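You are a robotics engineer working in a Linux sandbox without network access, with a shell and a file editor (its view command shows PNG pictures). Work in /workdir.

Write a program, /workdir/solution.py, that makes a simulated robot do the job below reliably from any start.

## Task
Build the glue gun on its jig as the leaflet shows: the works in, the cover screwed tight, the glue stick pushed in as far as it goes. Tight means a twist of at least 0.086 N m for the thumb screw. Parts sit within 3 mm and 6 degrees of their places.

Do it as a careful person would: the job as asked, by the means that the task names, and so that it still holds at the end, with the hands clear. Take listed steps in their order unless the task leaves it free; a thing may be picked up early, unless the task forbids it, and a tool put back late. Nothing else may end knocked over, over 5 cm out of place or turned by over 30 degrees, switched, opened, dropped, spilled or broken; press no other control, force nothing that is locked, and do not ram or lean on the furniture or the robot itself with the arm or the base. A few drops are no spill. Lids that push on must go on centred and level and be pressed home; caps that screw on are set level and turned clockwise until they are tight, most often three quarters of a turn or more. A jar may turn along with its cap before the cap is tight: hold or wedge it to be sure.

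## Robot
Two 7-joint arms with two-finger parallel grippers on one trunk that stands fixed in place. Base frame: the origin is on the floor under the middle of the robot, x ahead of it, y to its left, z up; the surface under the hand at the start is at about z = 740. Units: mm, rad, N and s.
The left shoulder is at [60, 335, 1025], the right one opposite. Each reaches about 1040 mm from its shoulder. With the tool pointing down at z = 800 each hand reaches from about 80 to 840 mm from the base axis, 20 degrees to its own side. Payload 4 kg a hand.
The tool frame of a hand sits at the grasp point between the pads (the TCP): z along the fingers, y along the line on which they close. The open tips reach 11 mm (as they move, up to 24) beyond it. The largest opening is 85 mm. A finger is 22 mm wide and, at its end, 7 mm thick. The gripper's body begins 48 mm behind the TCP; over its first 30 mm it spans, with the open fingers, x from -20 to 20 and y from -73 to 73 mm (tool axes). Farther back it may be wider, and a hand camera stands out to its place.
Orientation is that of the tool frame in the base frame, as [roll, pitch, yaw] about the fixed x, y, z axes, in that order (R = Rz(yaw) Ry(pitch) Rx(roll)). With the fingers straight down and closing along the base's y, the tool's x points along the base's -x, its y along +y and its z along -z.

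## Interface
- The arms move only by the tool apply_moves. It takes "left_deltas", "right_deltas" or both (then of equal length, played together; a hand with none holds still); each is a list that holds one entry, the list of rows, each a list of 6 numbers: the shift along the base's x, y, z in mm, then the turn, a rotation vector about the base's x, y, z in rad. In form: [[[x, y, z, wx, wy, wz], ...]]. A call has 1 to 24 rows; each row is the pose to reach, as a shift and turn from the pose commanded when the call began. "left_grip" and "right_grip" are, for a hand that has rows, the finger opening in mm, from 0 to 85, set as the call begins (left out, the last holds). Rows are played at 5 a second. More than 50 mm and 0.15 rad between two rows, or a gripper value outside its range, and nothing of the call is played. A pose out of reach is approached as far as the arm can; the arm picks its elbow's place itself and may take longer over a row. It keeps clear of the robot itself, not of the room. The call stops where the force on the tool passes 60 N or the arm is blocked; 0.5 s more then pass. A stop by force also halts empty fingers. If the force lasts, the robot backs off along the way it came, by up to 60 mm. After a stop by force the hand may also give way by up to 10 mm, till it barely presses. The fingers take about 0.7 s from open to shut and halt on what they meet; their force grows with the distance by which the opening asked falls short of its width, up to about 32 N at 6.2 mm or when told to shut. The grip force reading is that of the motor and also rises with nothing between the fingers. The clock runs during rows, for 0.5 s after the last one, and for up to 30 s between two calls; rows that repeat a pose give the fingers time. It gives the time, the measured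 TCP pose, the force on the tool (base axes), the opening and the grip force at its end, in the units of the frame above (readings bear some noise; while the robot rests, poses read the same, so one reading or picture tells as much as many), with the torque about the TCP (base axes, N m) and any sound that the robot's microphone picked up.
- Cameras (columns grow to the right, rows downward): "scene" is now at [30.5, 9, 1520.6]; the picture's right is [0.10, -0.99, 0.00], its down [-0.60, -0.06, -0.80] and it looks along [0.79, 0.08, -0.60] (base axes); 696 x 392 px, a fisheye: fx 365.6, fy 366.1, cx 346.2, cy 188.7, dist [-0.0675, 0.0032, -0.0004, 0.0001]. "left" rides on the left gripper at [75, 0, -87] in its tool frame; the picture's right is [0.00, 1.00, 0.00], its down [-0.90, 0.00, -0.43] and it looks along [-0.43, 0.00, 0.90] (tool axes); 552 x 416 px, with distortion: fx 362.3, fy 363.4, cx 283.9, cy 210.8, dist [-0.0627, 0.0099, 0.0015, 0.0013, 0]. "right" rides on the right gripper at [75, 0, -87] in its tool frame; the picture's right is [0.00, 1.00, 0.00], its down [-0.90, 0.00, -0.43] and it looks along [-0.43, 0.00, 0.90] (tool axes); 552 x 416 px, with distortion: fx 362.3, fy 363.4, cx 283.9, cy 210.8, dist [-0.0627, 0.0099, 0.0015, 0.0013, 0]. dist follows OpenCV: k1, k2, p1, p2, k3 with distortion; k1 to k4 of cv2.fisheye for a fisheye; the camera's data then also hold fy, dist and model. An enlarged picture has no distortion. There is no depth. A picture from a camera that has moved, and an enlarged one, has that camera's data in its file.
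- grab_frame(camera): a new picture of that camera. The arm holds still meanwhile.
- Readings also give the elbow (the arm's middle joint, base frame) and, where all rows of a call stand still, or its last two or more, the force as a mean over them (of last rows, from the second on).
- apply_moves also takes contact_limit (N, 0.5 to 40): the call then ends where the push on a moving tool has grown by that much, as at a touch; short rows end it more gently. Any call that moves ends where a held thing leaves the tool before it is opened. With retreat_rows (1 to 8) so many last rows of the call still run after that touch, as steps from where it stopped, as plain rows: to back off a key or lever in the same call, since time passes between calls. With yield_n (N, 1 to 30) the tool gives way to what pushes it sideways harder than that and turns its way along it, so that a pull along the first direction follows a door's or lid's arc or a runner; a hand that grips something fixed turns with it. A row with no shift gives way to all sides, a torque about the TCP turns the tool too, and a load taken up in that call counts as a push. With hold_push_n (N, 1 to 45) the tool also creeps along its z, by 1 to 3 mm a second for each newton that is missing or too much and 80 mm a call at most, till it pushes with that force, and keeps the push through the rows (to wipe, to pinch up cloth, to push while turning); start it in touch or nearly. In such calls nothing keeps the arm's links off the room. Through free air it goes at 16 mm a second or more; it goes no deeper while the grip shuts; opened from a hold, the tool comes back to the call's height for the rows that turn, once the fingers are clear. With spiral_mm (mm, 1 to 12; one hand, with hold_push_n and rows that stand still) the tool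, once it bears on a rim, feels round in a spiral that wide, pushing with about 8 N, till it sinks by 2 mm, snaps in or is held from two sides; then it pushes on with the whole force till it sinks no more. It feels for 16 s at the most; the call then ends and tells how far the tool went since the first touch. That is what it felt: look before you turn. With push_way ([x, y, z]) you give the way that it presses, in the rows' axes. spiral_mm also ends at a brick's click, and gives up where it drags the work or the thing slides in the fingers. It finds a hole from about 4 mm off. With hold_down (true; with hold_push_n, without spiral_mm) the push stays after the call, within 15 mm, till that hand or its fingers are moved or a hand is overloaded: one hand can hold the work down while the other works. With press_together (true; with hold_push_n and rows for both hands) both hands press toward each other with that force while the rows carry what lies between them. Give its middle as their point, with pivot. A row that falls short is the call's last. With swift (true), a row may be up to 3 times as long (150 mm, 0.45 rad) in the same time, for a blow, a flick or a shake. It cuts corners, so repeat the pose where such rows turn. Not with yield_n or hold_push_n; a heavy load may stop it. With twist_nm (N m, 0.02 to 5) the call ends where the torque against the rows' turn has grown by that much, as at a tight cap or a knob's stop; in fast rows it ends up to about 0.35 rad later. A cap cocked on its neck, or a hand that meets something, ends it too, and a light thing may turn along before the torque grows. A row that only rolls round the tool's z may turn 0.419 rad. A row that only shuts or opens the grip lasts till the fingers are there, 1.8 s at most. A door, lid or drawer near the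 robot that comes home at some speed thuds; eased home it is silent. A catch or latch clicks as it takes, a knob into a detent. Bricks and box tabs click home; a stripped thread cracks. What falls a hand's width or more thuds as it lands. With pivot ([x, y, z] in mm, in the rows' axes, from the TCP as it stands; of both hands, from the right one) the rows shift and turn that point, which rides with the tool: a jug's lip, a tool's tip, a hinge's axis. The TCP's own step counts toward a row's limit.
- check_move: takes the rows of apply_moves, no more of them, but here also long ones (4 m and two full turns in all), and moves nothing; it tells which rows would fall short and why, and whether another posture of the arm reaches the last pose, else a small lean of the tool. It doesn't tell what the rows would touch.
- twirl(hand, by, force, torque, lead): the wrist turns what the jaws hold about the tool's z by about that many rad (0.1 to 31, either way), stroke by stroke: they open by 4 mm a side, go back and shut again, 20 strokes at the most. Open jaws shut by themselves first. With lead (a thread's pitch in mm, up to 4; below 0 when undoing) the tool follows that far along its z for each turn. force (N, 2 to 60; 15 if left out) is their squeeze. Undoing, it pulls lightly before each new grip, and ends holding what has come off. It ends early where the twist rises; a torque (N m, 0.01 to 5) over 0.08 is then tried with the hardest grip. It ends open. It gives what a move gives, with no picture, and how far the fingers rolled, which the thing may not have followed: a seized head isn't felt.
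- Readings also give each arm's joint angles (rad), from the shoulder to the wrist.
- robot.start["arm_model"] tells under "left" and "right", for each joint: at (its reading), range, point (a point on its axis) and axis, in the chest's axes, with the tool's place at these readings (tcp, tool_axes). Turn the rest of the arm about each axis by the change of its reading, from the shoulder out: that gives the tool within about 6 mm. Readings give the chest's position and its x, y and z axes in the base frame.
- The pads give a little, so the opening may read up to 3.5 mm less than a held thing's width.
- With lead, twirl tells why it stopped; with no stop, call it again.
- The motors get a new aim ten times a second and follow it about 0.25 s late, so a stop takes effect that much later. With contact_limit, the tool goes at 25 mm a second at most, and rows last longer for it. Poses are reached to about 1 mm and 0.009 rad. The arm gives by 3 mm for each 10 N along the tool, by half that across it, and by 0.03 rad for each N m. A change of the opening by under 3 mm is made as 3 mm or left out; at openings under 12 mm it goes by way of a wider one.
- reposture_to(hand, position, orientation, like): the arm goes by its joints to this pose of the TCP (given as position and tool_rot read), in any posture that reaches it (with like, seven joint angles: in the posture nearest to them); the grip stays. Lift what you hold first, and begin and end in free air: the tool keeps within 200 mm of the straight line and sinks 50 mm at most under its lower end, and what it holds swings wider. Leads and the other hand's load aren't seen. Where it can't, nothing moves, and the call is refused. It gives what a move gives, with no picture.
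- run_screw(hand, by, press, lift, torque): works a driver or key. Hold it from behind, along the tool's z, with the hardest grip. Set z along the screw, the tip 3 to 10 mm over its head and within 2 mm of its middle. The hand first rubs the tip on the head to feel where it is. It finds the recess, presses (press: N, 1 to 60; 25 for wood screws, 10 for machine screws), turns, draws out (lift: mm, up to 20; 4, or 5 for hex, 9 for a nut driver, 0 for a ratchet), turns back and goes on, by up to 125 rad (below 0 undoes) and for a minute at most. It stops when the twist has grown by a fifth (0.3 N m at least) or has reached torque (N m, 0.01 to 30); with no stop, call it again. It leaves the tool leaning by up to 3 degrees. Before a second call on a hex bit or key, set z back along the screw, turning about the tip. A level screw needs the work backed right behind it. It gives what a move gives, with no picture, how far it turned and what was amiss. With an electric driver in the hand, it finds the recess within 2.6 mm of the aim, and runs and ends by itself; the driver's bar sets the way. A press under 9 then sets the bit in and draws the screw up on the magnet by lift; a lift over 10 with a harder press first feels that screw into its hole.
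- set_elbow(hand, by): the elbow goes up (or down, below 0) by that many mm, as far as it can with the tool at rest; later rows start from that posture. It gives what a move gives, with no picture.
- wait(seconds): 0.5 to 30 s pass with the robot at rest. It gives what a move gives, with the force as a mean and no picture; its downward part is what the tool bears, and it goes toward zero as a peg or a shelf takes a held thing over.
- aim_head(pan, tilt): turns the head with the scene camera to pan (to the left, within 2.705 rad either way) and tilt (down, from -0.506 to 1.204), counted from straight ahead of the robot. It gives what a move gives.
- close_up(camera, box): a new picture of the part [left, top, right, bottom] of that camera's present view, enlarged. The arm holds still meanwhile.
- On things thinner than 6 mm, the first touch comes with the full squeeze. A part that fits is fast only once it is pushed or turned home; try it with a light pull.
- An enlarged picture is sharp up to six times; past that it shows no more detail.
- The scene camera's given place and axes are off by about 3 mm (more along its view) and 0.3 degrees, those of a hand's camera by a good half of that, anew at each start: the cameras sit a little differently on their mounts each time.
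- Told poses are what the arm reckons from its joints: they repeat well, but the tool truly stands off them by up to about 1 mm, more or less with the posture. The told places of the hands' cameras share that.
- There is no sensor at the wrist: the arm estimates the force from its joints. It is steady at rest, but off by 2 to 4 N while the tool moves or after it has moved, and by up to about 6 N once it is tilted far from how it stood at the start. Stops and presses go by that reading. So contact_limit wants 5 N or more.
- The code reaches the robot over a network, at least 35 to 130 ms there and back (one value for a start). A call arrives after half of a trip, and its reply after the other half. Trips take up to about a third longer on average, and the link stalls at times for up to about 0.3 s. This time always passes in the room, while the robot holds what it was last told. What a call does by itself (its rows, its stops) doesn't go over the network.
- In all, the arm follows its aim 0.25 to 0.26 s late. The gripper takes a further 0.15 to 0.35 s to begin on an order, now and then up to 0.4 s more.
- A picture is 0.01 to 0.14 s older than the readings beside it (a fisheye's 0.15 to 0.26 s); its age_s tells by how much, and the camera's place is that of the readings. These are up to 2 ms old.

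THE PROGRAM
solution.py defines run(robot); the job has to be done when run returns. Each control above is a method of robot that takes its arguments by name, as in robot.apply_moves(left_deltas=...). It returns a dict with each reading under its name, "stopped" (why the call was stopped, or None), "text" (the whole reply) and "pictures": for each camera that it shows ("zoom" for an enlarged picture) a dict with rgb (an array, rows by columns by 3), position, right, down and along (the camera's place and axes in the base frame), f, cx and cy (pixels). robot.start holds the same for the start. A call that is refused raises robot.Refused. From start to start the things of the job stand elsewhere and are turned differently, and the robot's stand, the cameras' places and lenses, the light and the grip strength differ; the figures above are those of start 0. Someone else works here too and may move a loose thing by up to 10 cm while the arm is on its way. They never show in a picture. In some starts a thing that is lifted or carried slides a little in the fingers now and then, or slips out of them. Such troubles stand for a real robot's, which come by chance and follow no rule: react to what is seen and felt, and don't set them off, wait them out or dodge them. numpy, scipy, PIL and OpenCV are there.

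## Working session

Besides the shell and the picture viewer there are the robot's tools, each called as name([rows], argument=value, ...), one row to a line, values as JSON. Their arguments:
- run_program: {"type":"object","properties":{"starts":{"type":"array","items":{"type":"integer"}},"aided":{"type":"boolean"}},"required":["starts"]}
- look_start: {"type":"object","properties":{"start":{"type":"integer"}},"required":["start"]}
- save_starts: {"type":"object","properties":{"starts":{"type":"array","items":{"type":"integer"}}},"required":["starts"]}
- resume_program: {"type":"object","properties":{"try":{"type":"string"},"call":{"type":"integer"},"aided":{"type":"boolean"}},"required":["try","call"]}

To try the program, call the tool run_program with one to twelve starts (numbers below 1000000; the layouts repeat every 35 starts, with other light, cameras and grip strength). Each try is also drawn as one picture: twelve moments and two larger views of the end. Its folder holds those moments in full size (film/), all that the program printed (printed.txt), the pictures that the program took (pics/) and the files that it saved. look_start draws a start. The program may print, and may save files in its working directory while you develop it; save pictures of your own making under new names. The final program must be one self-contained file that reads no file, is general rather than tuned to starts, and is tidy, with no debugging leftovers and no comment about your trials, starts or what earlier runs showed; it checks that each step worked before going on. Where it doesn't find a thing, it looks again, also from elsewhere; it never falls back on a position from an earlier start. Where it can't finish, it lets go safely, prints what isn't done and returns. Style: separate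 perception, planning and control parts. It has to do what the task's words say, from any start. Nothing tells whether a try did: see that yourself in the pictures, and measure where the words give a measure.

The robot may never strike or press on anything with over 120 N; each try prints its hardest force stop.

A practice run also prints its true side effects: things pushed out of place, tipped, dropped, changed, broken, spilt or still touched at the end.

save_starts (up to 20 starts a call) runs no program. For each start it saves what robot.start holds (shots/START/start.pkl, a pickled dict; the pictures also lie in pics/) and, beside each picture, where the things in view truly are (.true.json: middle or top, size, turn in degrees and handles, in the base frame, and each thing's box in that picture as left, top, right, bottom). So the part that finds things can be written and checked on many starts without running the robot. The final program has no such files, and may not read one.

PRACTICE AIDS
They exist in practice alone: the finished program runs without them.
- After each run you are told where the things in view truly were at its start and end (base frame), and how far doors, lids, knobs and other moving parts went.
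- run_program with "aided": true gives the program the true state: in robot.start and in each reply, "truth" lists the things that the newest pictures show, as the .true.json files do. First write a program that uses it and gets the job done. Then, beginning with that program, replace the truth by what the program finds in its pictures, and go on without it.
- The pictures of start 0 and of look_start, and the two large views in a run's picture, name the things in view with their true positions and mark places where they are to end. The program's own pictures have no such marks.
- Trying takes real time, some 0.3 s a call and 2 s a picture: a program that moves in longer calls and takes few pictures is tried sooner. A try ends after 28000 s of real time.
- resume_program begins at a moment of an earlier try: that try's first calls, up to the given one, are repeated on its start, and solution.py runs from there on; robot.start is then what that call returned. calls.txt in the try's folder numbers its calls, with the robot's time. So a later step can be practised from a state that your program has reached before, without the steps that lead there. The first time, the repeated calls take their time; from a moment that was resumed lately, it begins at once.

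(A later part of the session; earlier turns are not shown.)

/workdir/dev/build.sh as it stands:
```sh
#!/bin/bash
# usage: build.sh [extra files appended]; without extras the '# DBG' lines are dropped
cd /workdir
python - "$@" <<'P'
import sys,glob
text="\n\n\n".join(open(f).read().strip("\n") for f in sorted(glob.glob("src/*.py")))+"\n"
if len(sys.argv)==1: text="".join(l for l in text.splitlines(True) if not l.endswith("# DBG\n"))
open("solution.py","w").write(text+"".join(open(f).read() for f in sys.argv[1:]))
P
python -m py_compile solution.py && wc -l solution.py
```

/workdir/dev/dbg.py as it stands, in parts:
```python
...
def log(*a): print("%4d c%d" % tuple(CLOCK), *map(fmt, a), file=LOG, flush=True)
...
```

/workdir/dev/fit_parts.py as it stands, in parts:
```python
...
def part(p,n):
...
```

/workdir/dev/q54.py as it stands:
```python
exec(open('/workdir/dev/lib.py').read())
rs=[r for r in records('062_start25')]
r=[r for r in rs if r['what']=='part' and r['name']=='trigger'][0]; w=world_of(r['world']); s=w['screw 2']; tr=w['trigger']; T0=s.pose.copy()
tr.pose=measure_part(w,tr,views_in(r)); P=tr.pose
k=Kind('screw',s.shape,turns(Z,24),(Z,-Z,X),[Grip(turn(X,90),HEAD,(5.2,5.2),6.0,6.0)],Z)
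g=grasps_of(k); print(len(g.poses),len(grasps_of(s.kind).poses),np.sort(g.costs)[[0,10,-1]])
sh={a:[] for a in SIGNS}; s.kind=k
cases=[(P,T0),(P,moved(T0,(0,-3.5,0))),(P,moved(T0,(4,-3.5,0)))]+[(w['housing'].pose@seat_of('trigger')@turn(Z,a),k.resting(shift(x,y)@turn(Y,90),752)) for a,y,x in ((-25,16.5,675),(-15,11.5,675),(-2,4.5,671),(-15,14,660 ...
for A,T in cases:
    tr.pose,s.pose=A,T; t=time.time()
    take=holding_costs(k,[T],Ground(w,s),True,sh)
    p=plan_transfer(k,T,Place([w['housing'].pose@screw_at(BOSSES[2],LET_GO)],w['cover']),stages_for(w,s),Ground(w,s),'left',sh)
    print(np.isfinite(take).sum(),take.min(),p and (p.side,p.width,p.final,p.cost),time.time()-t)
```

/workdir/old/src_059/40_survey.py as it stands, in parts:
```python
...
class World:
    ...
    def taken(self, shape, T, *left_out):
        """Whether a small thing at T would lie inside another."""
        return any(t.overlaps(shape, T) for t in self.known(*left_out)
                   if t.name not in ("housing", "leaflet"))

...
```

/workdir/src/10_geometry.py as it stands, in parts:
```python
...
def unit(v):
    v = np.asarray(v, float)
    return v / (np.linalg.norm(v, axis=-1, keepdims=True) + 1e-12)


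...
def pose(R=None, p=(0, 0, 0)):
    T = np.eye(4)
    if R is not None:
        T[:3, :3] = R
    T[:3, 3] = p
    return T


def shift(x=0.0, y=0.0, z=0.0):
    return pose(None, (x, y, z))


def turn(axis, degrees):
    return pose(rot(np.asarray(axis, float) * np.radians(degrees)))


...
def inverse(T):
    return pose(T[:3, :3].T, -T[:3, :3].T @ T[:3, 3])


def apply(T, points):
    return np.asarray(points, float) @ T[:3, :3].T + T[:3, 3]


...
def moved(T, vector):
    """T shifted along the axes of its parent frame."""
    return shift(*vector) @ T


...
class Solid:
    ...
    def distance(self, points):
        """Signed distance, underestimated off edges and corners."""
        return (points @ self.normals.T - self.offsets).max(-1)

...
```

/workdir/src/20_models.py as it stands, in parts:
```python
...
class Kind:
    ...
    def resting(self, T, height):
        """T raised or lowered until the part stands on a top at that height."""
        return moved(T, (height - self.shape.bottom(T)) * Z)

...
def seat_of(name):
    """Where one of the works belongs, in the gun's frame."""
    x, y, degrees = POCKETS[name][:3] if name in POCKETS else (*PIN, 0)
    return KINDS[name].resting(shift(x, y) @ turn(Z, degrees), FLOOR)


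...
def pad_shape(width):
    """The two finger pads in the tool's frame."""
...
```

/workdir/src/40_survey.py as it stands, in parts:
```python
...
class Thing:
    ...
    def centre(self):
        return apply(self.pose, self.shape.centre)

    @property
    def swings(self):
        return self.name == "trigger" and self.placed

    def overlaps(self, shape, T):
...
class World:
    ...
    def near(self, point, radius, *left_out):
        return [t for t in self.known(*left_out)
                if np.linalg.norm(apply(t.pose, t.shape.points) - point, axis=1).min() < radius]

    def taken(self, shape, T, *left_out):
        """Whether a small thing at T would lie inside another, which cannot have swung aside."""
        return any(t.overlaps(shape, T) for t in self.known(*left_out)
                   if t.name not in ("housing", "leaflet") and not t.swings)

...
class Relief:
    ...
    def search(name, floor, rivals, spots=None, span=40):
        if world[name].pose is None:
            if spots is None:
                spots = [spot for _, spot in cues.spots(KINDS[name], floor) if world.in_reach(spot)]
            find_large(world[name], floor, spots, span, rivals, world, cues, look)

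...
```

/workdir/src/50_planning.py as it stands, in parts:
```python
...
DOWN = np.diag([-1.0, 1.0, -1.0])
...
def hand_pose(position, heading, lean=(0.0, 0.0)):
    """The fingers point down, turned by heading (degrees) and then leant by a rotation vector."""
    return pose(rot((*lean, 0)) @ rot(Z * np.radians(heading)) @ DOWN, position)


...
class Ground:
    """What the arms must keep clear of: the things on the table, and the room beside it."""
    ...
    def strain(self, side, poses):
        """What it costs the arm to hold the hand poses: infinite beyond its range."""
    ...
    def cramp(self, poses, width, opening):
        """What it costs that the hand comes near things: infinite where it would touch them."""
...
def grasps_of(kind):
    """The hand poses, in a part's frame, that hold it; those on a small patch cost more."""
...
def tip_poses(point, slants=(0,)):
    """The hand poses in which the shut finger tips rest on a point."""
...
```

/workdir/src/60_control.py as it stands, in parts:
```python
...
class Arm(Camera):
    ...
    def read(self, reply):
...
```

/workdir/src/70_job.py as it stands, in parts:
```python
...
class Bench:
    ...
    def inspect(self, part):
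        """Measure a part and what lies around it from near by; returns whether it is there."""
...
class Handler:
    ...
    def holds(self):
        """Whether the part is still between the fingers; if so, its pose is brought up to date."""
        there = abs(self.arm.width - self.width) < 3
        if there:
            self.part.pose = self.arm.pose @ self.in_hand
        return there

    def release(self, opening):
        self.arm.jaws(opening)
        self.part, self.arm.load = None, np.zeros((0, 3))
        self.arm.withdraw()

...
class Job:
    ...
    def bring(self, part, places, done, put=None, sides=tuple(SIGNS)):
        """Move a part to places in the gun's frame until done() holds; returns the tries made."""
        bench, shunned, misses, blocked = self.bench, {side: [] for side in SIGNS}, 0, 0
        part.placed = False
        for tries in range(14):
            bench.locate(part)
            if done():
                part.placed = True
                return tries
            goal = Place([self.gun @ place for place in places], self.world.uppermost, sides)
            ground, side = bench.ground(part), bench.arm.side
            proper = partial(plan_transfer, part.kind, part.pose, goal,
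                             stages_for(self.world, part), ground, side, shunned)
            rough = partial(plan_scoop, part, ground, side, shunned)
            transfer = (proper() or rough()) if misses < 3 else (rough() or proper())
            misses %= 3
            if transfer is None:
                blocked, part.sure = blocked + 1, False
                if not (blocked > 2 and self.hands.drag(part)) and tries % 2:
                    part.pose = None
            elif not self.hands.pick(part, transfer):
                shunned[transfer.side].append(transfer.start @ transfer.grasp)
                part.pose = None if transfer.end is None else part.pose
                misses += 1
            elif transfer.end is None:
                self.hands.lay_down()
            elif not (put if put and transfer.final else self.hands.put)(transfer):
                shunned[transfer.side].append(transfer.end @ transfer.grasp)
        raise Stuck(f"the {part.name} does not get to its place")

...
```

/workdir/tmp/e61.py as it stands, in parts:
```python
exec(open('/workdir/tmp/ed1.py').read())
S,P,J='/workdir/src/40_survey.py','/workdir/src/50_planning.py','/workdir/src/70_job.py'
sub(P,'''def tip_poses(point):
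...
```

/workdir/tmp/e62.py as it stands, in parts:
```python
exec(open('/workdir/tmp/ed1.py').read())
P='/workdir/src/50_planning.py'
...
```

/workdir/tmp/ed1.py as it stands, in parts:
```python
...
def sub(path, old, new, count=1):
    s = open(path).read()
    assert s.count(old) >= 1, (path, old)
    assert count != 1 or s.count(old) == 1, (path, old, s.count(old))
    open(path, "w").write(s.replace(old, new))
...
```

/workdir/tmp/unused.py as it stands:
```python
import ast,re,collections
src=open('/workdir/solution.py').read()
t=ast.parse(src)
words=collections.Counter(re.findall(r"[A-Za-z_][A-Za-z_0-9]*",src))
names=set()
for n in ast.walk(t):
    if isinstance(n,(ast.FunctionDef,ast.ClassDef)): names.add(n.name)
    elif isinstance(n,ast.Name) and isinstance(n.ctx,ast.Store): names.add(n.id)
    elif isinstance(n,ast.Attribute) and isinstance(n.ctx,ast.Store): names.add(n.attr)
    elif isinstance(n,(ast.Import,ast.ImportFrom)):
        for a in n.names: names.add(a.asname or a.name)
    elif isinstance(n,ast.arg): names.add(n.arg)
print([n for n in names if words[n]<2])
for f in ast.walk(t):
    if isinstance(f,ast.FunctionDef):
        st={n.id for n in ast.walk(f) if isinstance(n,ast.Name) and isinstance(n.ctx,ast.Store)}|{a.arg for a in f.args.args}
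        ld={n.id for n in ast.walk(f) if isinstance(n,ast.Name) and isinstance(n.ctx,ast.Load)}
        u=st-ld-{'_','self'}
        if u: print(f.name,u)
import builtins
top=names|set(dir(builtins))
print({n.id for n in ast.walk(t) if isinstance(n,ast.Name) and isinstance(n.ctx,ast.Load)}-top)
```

```bash
cd /workdir && sed -i 's/\[Grip(turn(X,90),HEAD,(5.2,5.2),6.0,6.0)\]/[Grip(turn(X,90),HEAD,(3,7.4),6.0,6.0)]/' dev/q54.py && cat >> dev/q54.py <<'E'
    gr=Ground(w,s); poses=((T@k.symmetries)[:,None]@g.poses).reshape(-1,4,4); poses=poses[poses[:,2,2]<-.55]
    print('   free of reach',[int(np.isfinite(gr.cramp(poses,9,o)).sum()) for o in (12.5,11,9.5)])
    # hook: shut tips behind the part
    pts=apply(T,s.shape.points); top=pts[pts[:,2]>pts[:,2].max()-3]; ga=Ground(w); out=[]
    for a in (0,15,30):
        u=np.array([-np.cos(np.radians(a)),np.sin(np.radians(a)),0]); n=0;best=np.inf
        for back in (3,5,7,9,12):
            pt=top.mean(0); pt=pt+u*(((top-pt)@u).min()-back); pt[2]=pts[:,2].max()-3.5
            ps=tip_poses(pt,(0,15,-15,28,-28)); c=ga.cramp(ps,0,0)+np.minimum(ga.strain('left',ps),ga.strain('right',ps)); n+=np.isfinite(c).sum(); best=min(best,c.min())
        out.append((a,int(n),round(best,1)))
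    print('   hook',out)
E
OMP_NUM_THREADS=1 python dev/q54.py
```

```text
498 3830 [11.791 12.938 49.555]
0 inf None 3.6932213306427
   free of reach [0, 0, 0]
   hook [(0, 0, inf), (15, 0, inf), (30, 0, inf)]
0 inf None 3.4845120906829834
   free of reach [0, 0, 0]
   hook [(0, 0, inf), (15, 0, inf), (30, 0, inf)]
0 inf None 2.6849002838134766
   free of reach [0, 0, 0]
   hook [(0, 0, inf), (15, 0, inf), (30, 0, inf)]
0 inf None 2.8634865283966064
   free of reach [0, 0, 0]
   hook [(0, 0, inf), (15, 0, inf), (30, 0, inf)]
0 inf None 3.7662763595581055
   free of reach [0, 0, 0]
   hook [(0, 0, inf), (15, 0, inf), (30, 0, inf)]
0 inf None 2.94589900970459
   free of reach [0, 0, 0]
   hook [(0, 0, inf), (15, 0, inf), (30, 0, inf)]
130 6.0 None 2.854515552520752
   free of reach [84, 84, 140]
   hook [(0, 0, inf), (15, 0, inf), (30, 0, inf)]
```

```bash
cd /workdir && cat > dev/q55.py <<'E'
exec(open('/workdir/dev/q54.py').read().split("k=Kind")[0])
k=s.kind
cases=[(P,T0),(P,moved(T0,(0,-3.5,0))),(P,moved(T0,(4,-3.5,0)))]+[(w['housing'].pose@seat_of('trigger')@turn(Z,a),k.resting(shift(x,y)@turn(Y,90),752)) for a,y,x in ((-25,16.5,675),(-15,11.5,675),(-2,4.5,671),(-15,14,660))]
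for A,T in cases:
    tr.pose,s.pose=A,T; gr=Ground(w,s); tip=apply(T,-18.5*Z); u=unit(-T[:3,2]*(1,1,0)); h0=np.degrees(np.arctan2(u[1],u[0])); ps=[];tags=[]
    for tilt,slant,cover,side in itertools.product(range(-55,56,5),(0,10,-10,20,-20,30,-30),(3,5),(0,)):
        H=hand_pose((0,0,0),h0); H=turn(u,slant)@H@turn(Y,tilt); pad=pad_shape(4).solids[0]
        for drop in (1.5,3,5,7):
            c=apply(H,pad.corners*(1,0,1)); Hh=moved(H,-Z*(c[:,2].min()+drop)); c=apply(Hh,pad.corners*(1,0,1)); Hh=moved(Hh,-Hh[:3,1]*(Hh[:3,3]@Hh[:3,1]))
            ts=np.arange(-60,60,.25); q=apply(inverse(Hh),ts[:,None]*u); q[:,1]=pad.centre[1]; ins=ts[pad.distance(q)<0]
            if len(ins) and np.ptp(ins)>3: ps.append(moved(Hh,tip-u*(ins.min()+cover))); tags.append((tilt,slant,cover,drop))
    ps=np.array(ps); st=np.minimum(gr.strain('left',ps),gr.strain('right',ps))
    print([(o,int(np.isfinite(c).sum()),round(c.min(),1),tags[c.argmin()]) for o in (12.5,9,7) for c in [gr.cramp(ps,3.8,o)+st]])
    g=grasps_of(k); poses=((T@k.symmetries)[:,None]@g.poses[g.widths<5]).reshape(-1,4,4); poses=poses[poses[:,2,2]<-.55]; st=np.minimum(gr.strain('left',poses),gr.strain('right',poses))
    print('   present grasps',[int(np.isfinite(gr.cramp(poses,3.8,o)+st).sum()) for o in (12.5,9,7)])
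E
OMP_NUM_THREADS=1 python dev/q55.py
```

```text
[(12.5, 0, np.float64(inf), (-55, 0, 3, 1.5)), (9, 0, np.float64(inf), (-55, 0, 3, 1.5)), (7, 0, np.float64(inf), (-55, 0, 3, 1.5))]
   present grasps [0, 0, 0]
[(12.5, 0, np.float64(inf), (-55, 0, 3, 1.5)), (9, 0, np.float64(inf), (-55, 0, 3, 1.5)), (7, 0, np.float64(inf), (-55, 0, 3, 1.5))]
   present grasps [0, 0, 0]
[(12.5, 0, np.float64(inf), (-55, 0, 3, 1.5)), (9, 0, np.float64(inf), (-55, 0, 3, 1.5)), (7, 0, np.float64(inf), (-55, 0, 3, 1.5))]
   present grasps [0, 0, 0]
[(12.5, 56, np.float64(6.0), (-5, 10, 3, 1.5)), (9, 69, np.float64(1.0), (-5, 10, 3, 1.5)), (7, 77, np.float64(0.2), (0, 0, 3, 1.5))]
   present grasps [28, 44, 54]
[(12.5, 0, np.float64(inf), (-55, 0, 3, 1.5)), (9, 1, np.float64(6.0), (10, 10, 3, 1.5)), (7, 2, np.float64(6.0), (5, 10, 3, 1.5))]
   present grasps [0, 0, 0]
[(12.5, 0, np.float64(inf), (-55, 0, 3, 1.5)), (9, 0, np.float64(inf), (-55, 0, 3, 1.5)), (7, 0, np.float64(inf), (-55, 0, 3, 1.5))]
   present grasps [0, 0, 0]
[(12.5, 115, np.float64(0.2), (0, 0, 3, 3)), (9, 138, np.float64(0.2), (-5, 0, 3, 1.5)), (7, 140, np.float64(0.2), (-5, 0, 3, 1.5))]
   present grasps [72, 141, 153]
```

```bash
cd /workdir && cat > dev/q56.py <<'E'
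exec(open('/workdir/dev/q55.py').read().split("for A,T in cases")[0])
pads=pad_shape(0).corners; base=[];tags=[]
for heading,tilt,slant in itertools.product(range(0,360,15),(0,15,-15,30,-30,45,-45,55,-55),(0,15,-15)):
    T=hand_pose((0,0,0),heading)@turn(X,slant)@turn(Y,tilt); tips=apply(T,pads); base.append(moved(T,-tips[tips[:,2]<tips[:,2].min()+.01].mean(0))); tags.append((heading,tilt,slant))
base=np.array(base)
for A,T in cases:
    tr.pose,s.pose=A,T; ga,gr=Ground(w),Ground(w,s); t=time.time()
    pts=apply(T,s.shape.points); top=pts[pts[:,2]>pts[:,2].max()-3]; out=[]
    for depth in (2.5,3.5):
      best=(np.inf,); n=0
      for a,back,side in itertools.product((0,15),(5,7,9),(0,3,-3,5,-5)):
        u=np.array([-np.cos(np.radians(a)),np.sin(np.radians(a)),0])
        pt=top.mean(0); pt=pt+u*(((top-pt)@u).min()-back)+side*np.cross(Z,u); pt[2]=pts[:,2].max()-depth
        ps=moved(base,pt); c=ga.cramp(ps,0,0)+np.minimum(ga.strain('left',ps),ga.strain('right',ps))
        for d in range(4,36,4):
            ok=np.isfinite(c); c[ok]+=gr.cramp(moved(ps[ok],d*u),0,0)/8
        n+=np.isfinite(c).sum(); best=min(best,(round(c.min(),1),a,back,side,tags[c.argmin()]))
      out.append((depth,int(n),best))
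    print(out,round(time.time()-t))
E
OMP_NUM_THREADS=1 python dev/q56.py
```

```text
[(2.5, 0, (inf,)), (3.5, 0, (inf,))] 3
[(2.5, 0, (inf,)), (3.5, 0, (inf,))] 3
[(2.5, 0, (inf,)), (3.5, 0, (inf,))] 2
[(2.5, 0, (inf,)), (3.5, 0, (inf,))] 2
[(2.5, 0, (inf,)), (3.5, 0, (inf,))] 2
[(2.5, 0, (inf,)), (3.5, 0, (inf,))] 2
[(2.5, 12, (np.float64(6.6), 15, 5, 0, (165, 45, -15))), (3.5, 3, (np.float64(9.6), 15, 7, 0, (165, 55, -15)))] 3
```

```bash
cd /workdir && awk '$1>326 && $1<368' runs/060_start25/calls.txt | awk '{printf "%s:%s:%s ", $1,$2,substr($4,1,2)}'; echo; python - <<'E'
import glob,re,collections
n=collections.Counter(); bad=[]
for f in sorted(glob.glob('/workdir/runs/05[2-9]_*/log.txt')):
    L=open(f).read().split('\n')
    for i,l in enumerate(L):
        m=re.search(r'plan screw \((\w+) ([\d.]+) (\w+) ([\d.]+) (\d+) (\d+)\)',l)
        if m and 'plan screw' not in L[i+1]:
            j=i+1
            while j<len(L) and 'measure screw' not in L[j] : j+=1
            seg='\n'.join(L[i+1:j]); res=L[j] if j<len(L) else ''
            key=(m[2],m[3],'tilt>30' if int(m[6])>30 else 'upright')
            out='left' if 'left the tool' in seg else 'pickfail' if 'PICK FAILED' in seg else 'laydown' if 'LAY DOWN' in seg else 'notfound' if 'NOTFOUND' in res else 'fell' if m[3]=='final' and not re.search(r'(1\.00|0\.9\d)\) \(n',res) else 'ok'
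            n[key,out]+=1
            if out in('fell','notfound','laydown'): bad.append((f.split('/')[-2],i,key,out))
for k in sorted(n): print(k,n[k])
print(bad)
E
```

```text
327:725.3:cl 328:734.0:ap 329:734.1:cl 330:737.9:ap 331:738.0:cl 332:758.8:ap 333:761.4:ap 334:761.5:cl 335:763.9:ap 336:765.1:ap 337:766.7:ap 338:771.7:ap 339:773.7:ap 340:773.8:cl 341:775.4:ap 342:778.0:ap 343:779.4:ap 344:780.3:ap 345:782.1:ap 346:783.3:ap 347:784.7:ap 348:786.5:ap 349:789.4:ap 350:789.5:cl 351:794.5:ap 352:794.6:cl 353:817.0:ap 354:817.8:ap 355:821.8:ap 356:821.8:cl 357:824.3:ap 358:825.5:ap 359:827.0:ap 360:828.8:ap 361:830.2:ap 362:832.0:ap 363:834.0:ap 364:834.1:cl 365:838.0:ap 366:838.0:cl 367:844.2:ap 
(('16.00', 'final', 'tilt>30'), 'laydown') 5
(('16.00', 'final', 'tilt>30'), 'left') 7
(('16.00', 'final', 'tilt>30'), 'ok') 155
(('16.00', 'final', 'tilt>30'), 'pickfail') 3
(('16.00', 'final', 'upright'), 'left') 1
(('16.00', 'final', 'upright'), 'ok') 90
(('16.00', 'stage', 'upright'), 'left') 4
(('16.00', 'stage', 'upright'), 'ok') 38
(('16.00', 'stage', 'upright'), 'pickfail') 1
(('3.80', 'stage', 'tilt>30'), 'left') 1
(('3.80', 'stage', 'tilt>30'), 'ok') 14
(('3.80', 'stage', 'upright'), 'left') 3
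(('3.80', 'stage', 'upright'), 'notfound') 1
(('3.80', 'stage', 'upright'), 'ok') 46
(('3.80', 'stage', 'upright'), 'pickfail') 17
[('052_start119', 177, ('16.00', 'final', 'tilt>30'), 'laydown'), ('052_start119', 244, ('16.00', 'final', 'tilt>30'), 'laydown'), ('052_start148', 222, ('16.00', 'final', 'tilt>30'), 'laydown'), ('058_start144', 162, ('16.00', 'final', 'tilt>30'), 'laydown'), ('058_start145', 197, ('3.80', 'stage', 'upright'), 'notfound'), ('059_start154', 184, ('16.00', 'final', 'tilt>30'), 'laydown')]
```

```bash
cd /workdir && python - <<'E'
import glob,re,collections
for f in sorted(glob.glob('/workdir/runs/05[2-9]_*/log.txt')):
    L=open(f).read().split('\n')
    for i,l in enumerate(L):
        m=re.search(r'plan screw \((\w+) (3.80) (\w+) ([\d.]+) (\d+) (\d+)\)',l)
        if m and 'plan screw' not in L[i+1]:
            j=i+1
            while j<len(L) and 'measure screw' not in L[j] : j+=1
            k=i
            while 'measure screw' not in L[k]: k-=1
            seg='\n'.join(L[i+1:j]); p=re.search(r'(pick|PICK FAILED).*width (.*)',seg); g=lambda s:re.search(r'at (\[.*?\]) moved (\[.*?\]) up (\(.*?\)) \((n\d+)',s)
            a,b=g(L[k]),g(L[j])
            print(f.split('/')[-2].replace('_start','_'),a[4],m[4],m[5],m[6],a[1],a[3][-6:],p and p[0][:4],p and p[2],'LEFT' if 'left the tool' in seg else '', b[2] if p and p[1]!='pick' else '')
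E
```

```text
052_107 n72 29.96 34 55 [ 500.5 -293.4  751.3] -1.00) pick 3.50   
052_141 n77 22.88 0 0 [ 472.  -325.   748.2] -0.00) pick 3.70   
052_148 n75 26.04 15 4 [ 654.1 -104.8  747.5]  0.00) PICK 12.80 0.00  [ 1.4  0.1 -0.2]
052_148 n77 26.52 15 4 [ 655.5 -104.8  747.8] -0.00) PICK 12.80 0.00  [ 0.9  5.4 -0.1]
052_148 n79 44.47 24 19 [656.4 -99.4 748. ]  0.00) pick 3.50   
052_46 n79 28.10 17 9 [ 649.2 -111.8  747.8] -0.00) PICK 12.90 0.00  [-1.   4.4 -0.9]
052_46 n81 27.40 15 4 [ 648.3 -107.4  747.1] -0.00) PICK 12.90 0.00  [-1.5 -0.2  0.3]
052_46 n83 28.46 15 4 [ 646.8 -107.6  748.3] -0.00) PICK 12.90 0.00  [-3.8 -0.1 -0.1]
052_52 n99 30.87 19 19 [ 558.4 -159.7  748.2] -0.00) pick 3.60   
052_76 n111 33.44 24 19 [741.3 -65.4 748.7]  0.00) pick 3.70   
052_82 n88 28.51 29 29 [ 622.5 -108.1  748.4] -0.00) pick 3.60   
053_106 n101 22.88 0 0 [ 472.1 -324.7  748.5] -0.00) pick 3.60   
053_70 n106 22.88 0 0 [ 547.3 -278.   748.1]  0.00) pick 3.60   
053_74 n104 22.88 0 0 [ 533.8 -171.2  747.2]  0.00) pick 3.60   
053_75 n81 24.29 0 0 [ 482.  -330.   748.7]  0.00) pick 3.60   
053_75 n99 29.85 14 14 [ 561.7 -161.7  748.3] -0.00) pick 3.60   
053_77 n78 24.29 0 0 [ 471.1 -287.5  748.2] -0.00) pick 3.60   
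053_80 n75 22.88 0 0 [ 502.8 -236.9  747.8] -0.00) pick 3.70   
053_91 n75 22.88 0 0 [ 533.  -247.9  748.5] -0.00) pick 3.60   
054_70 n79 22.88 0 0 [ 547.2 -278.3  747.8] -0.00) pick 3.60   
054_71 n75 22.88 0 0 [ 472.7 -325.1  748.2] -0.00) pick 3.60   
054_72 n100 29.97 34 55 [ 500.3 -293.9  750.3] -1.00) pick 3.50   
054_78 n77 25.22 15 0 [ 653.3 -104.6  748. ]  0.00) pick 3.30   
054_79 n80 33.10 17 9 [ 696.6 -213.6  747.5]  0.00) PICK 12.90 0.00  [ 3.1 -3.7 -0.7]
054_79 n108 26.80 24 19 [ 561.1 -209.2  747.1]  0.00) pick 3.70   
054_80 n72 22.88 0 0 [ 503.1 -236.8  748.4] -0.00) pick 3.70   
054_81 n83 28.10 17 9 [ 648.7 -112.3  747.4]  0.00) PICK 12.90 0.00  [-1.6 -2.5 -0.8]
054_85 n84 30.60 34 55 [ 584.9 -214.5  749.6] -1.00) pick 3.60   
054_85 n107 29.74 34 55 [ 704.4 -202.3  749.7] -1.00) pick 3.60   
054_87 n99 35.75 29 29 [ 558.5 -160.1  748. ] -0.00) pick 3.50   
055_105 n112 22.88 0 0 [ 547.  -278.5  747.3] -0.00) pick 3.50   
055_109 n95 22.88 0 0 [ 533.6 -170.7  747.5]  0.00) pick 3.60   
055_110 n82 24.29 0 0 [ 482.3 -329.6  748. ] -0.00) pick 3.50  LEFT 
055_110 n86 24.54 0 0 [ 409.  -381.5  748.2] -0.00) pick 3.20   
055_110 n101 37.04 15 4 [ 561.6 -160.8  747.5]  0.00) PICK 12.70 0.00  [-1.  -5.4  0.4]
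055_110 n103 33.44 15 4 [ 560.5 -166.2  748.4]  0.00) PICK 12.70 0.00  [-1.3 -0.4 -0.4]
055_110 n105 32.04 15 4 [ 559.2 -166.6  747.6]  0.00) pick 2.40  LEFT 
055_111 n93 30.93 21 14 [746.9 -66.  747.6]  0.00) PICK 12.90 0.00  [-3.6 -2.9 -1. ]
055_112 n87 24.29 0 0 [ 470.9 -287.1  747.4] -0.00) pick 3.60   
055_44 n97 28.10 17 9 [ 696.3 -213.3  748.7] -0.00) PICK 12.90 0.00  [ 2.9 -4.3 -0.4]
055_44 n112 26.80 24 19 [ 560.9 -209.1  747.9]  0.00) pick 3.70   
055_45 n73 22.88 0 0 [ 502.8 -236.5  748.1]  0.00) pick 3.60   
055_47 n96 28.51 29 29 [ 622.4 -108.1  748.3] -0.00) pick 3.60   
055_47 n111 29.40 35 55 [ 751.2 -116.5  750.8] -1.00) pick 3.60   
056_113 n88 28.44 15 4 [ 653.3 -104.6  748.3] -0.00) PICK 12.70 0.00  [ 1.   0.3 -0.4]
056_113 n90 27.63 24 19 [ 654.3 -104.3  747.6] -0.00) pick 3.50   
056_114 n93 31.28 21 14 [ 696.6 -213.3  748.3] -0.00) pick 3.60   
056_114 n106 26.80 24 19 [ 561.  -208.9  747.8]  0.00) pick 3.60   
056_115 n79 22.88 0 0 [ 502.6 -237.4  748.4] -0.00) pick 3.40   
056_115 n96 28.60 35 55 [532.4 -80.2 750.2] -1.00) pick 3.40   
056_116 n79 31.04 15 4 [ 649.3 -112.1  748.8] -0.00) pick 3.70   
056_120 n78 30.60 35 55 [ 585.6 -213.8  751.5] -1.00) pick 3.60   
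056_120 n103 29.40 34 55 [ 704.4 -202.3  750.3] -1.00) pick 3.60   
056_122 n95 29.85 14 14 [ 558.3 -159.5  747.6] -0.00) pick 3.60   
056_124 n125 22.88 0 0 [ 537.7 -394.   748.5] -0.00) pick 3.50   
056_126 n75 22.88 0 0 [ 532.1 -247.1  748.2] -0.00) pick 3.60   
058_140 n81 22.88 0 0 [ 547.8 -279.1  746.9] -0.00) pick 3.70   
058_142 n76 29.94 34 55 [ 500.2 -293.8  751.4] -1.00) pick 3.60   
058_144 n108 22.88 0 0 [ 534.  -171.2  747.4]  0.00) pick 3.50   
058_145 n85 24.29 0 0 [ 482.4 -329.8  748.1]  0.00) pick 3.60   
058_145 n90 29.60 34 55 [430.1 -28.2 752.3] -1.00) pick 3.60   
058_145 n108 23.94 4 4 [ 561.4 -161.4  746.9]  0.00) PICK 12.80 3.20 LEFT [-1.5 -6.  -1.3]
058_145 n110 30.22 15 0 [ 559.9 -167.3  746.8] -0.00) PICK 12.80 0.00  [-1.5 -0.5 -0.6]
058_145 n112 33.04 15 4 [ 558.4 -167.8  747.4]  0.00) PICK 12.80 0.00  [-1.5  0.  -0.1]
058_147 n80 24.29 0 0 [ 471.2 -287.   748.5] -0.00) pick 3.60   
058_159 n93 22.88 0 0 [ 537.1 -393.6  747.5] -0.00) pick 3.60   
058_194 n96 22.88 0 0 [ 537.4 -393.3  747.2] -0.00) pick 3.60   
058_229 n93 22.88 0 0 [ 537.1 -394.1  747.9]  0.00) pick 3.60   
059_143 n114 29.60 34 55 [483.4 -29.9 750.6] -1.00) PICK 12.70 3.60 LEFT [  3.5 -12.    0.2]
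059_143 n116 28.60 35 55 [486.9 -41.9 751.8] -1.00) pick 3.60   
059_149 n91 26.80 24 19 [ 560.  -208.7  748.1]  0.00) pick 3.60   
059_149 n109 33.10 17 9 [ 695.7 -213.3  747.8]  0.00) PICK 12.80 0.00  [ 3.5 -4.8 -0. ]
059_150 n72 22.88 0 0 [ 503.2 -237.7  747.9]  0.00) pick 3.60   
059_151 n75 28.10 17 9 [ 649.2 -113.2  748. ] -0.00) pick 2.70   
059_153 n118 25.94 15 4 [ 615.4 -165.2  747.7] -0.00) PICK 12.80 0.00  [ 1.4 -0.1 -0.6]
059_153 n120 25.94 15 4 [ 616.8 -165.3  747.5] -0.00) PICK 12.80 0.00  [ 3.7 -4.1 -0.5]
059_153 n128 22.88 0 0 [445.1   2.1 748.3] -0.00) pick 3.20   
059_155 n122 30.60 34 55 [ 585.5 -214.3  751.2] -1.00) pick 3.60   
059_155 n135 29.40 34 55 [ 704.4 -202.5  750.1] -1.00) pick 3.60   
059_157 n86 30.59 40 50 [ 448.1 -366.9  751.7] -1.00) pick 3.60   
059_157 n93 30.87 19 19 [ 558.4 -159.2  747.9] -0.00) pick 3.20   
059_161 n75 23.10 4 4 [ 533.2 -247.1  748.8] -0.00) pick 3.50   
```

```bash
cd /workdir && cp old/src_059/50_planning.py old/src_059/70_job.py src/ && head -n -2 dev/dbg.py > tmp/d && mv tmp/d dev/dbg.py && cat > tmp/e63.py <<'E'
exec(open('/workdir/tmp/ed1.py').read())
S,J='/workdir/src/40_survey.py','/workdir/src/70_job.py'
sub(S,'''    def swings(self):
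''','''    def swings(self):
        """Whether it sits on a pin, so that a touch may have turned it since it was seen."""
''')
sub(S,'would lie inside another, which cannot have swung aside.','would lie inside another.')
sub(J,'''            if transfer is None:
                part.pose = None if tries % 2 else part.pose
''','''            if transfer is None:
                for thing in self.world.near(part.centre, part.shape.reach + 20, part):
                    if thing.swings:
                        bench.inspect(thing)
                part.pose = None if tries % 2 else part.pose
''')
sub(J,'''    def release(self, opening):
''','''    def release(self, opening):
        if self.part and not self.holds():
            print(f"The {self.part.name} has slipped out of the fingers; looking for it.")
''')
E
python tmp/e63.py && diff -r old/src_059 src; dev/build.sh && awk 'length>100' solution.py | wc -l && python tmp/unused.py
```

```text
diff -r old/src_059/40_survey.py src/40_survey.py
19a20,24
>     @property
>     def swings(self):
>         """Whether it sits on a pin, so that a touch may have turned it since it was seen."""
>         return self.name == "trigger" and self.placed
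> 
69c74
<                    if t.name not in ("housing", "leaflet"))
---
>                    if t.name not in ("housing", "leaflet") and not t.swings)
diff -r old/src_059/70_job.py src/70_job.py
231a232,233
>         if self.part and not self.holds():
>             print(f"The {self.part.name} has slipped out of the fingers; looking for it.")
498a501,503
>                 for thing in self.world.near(part.centre, part.shape.reach + 20, part):
>                     if thing.swings:
>                         bench.inspect(thing)
2651 solution.py
0
['__getitem__']
{'reason'}
```

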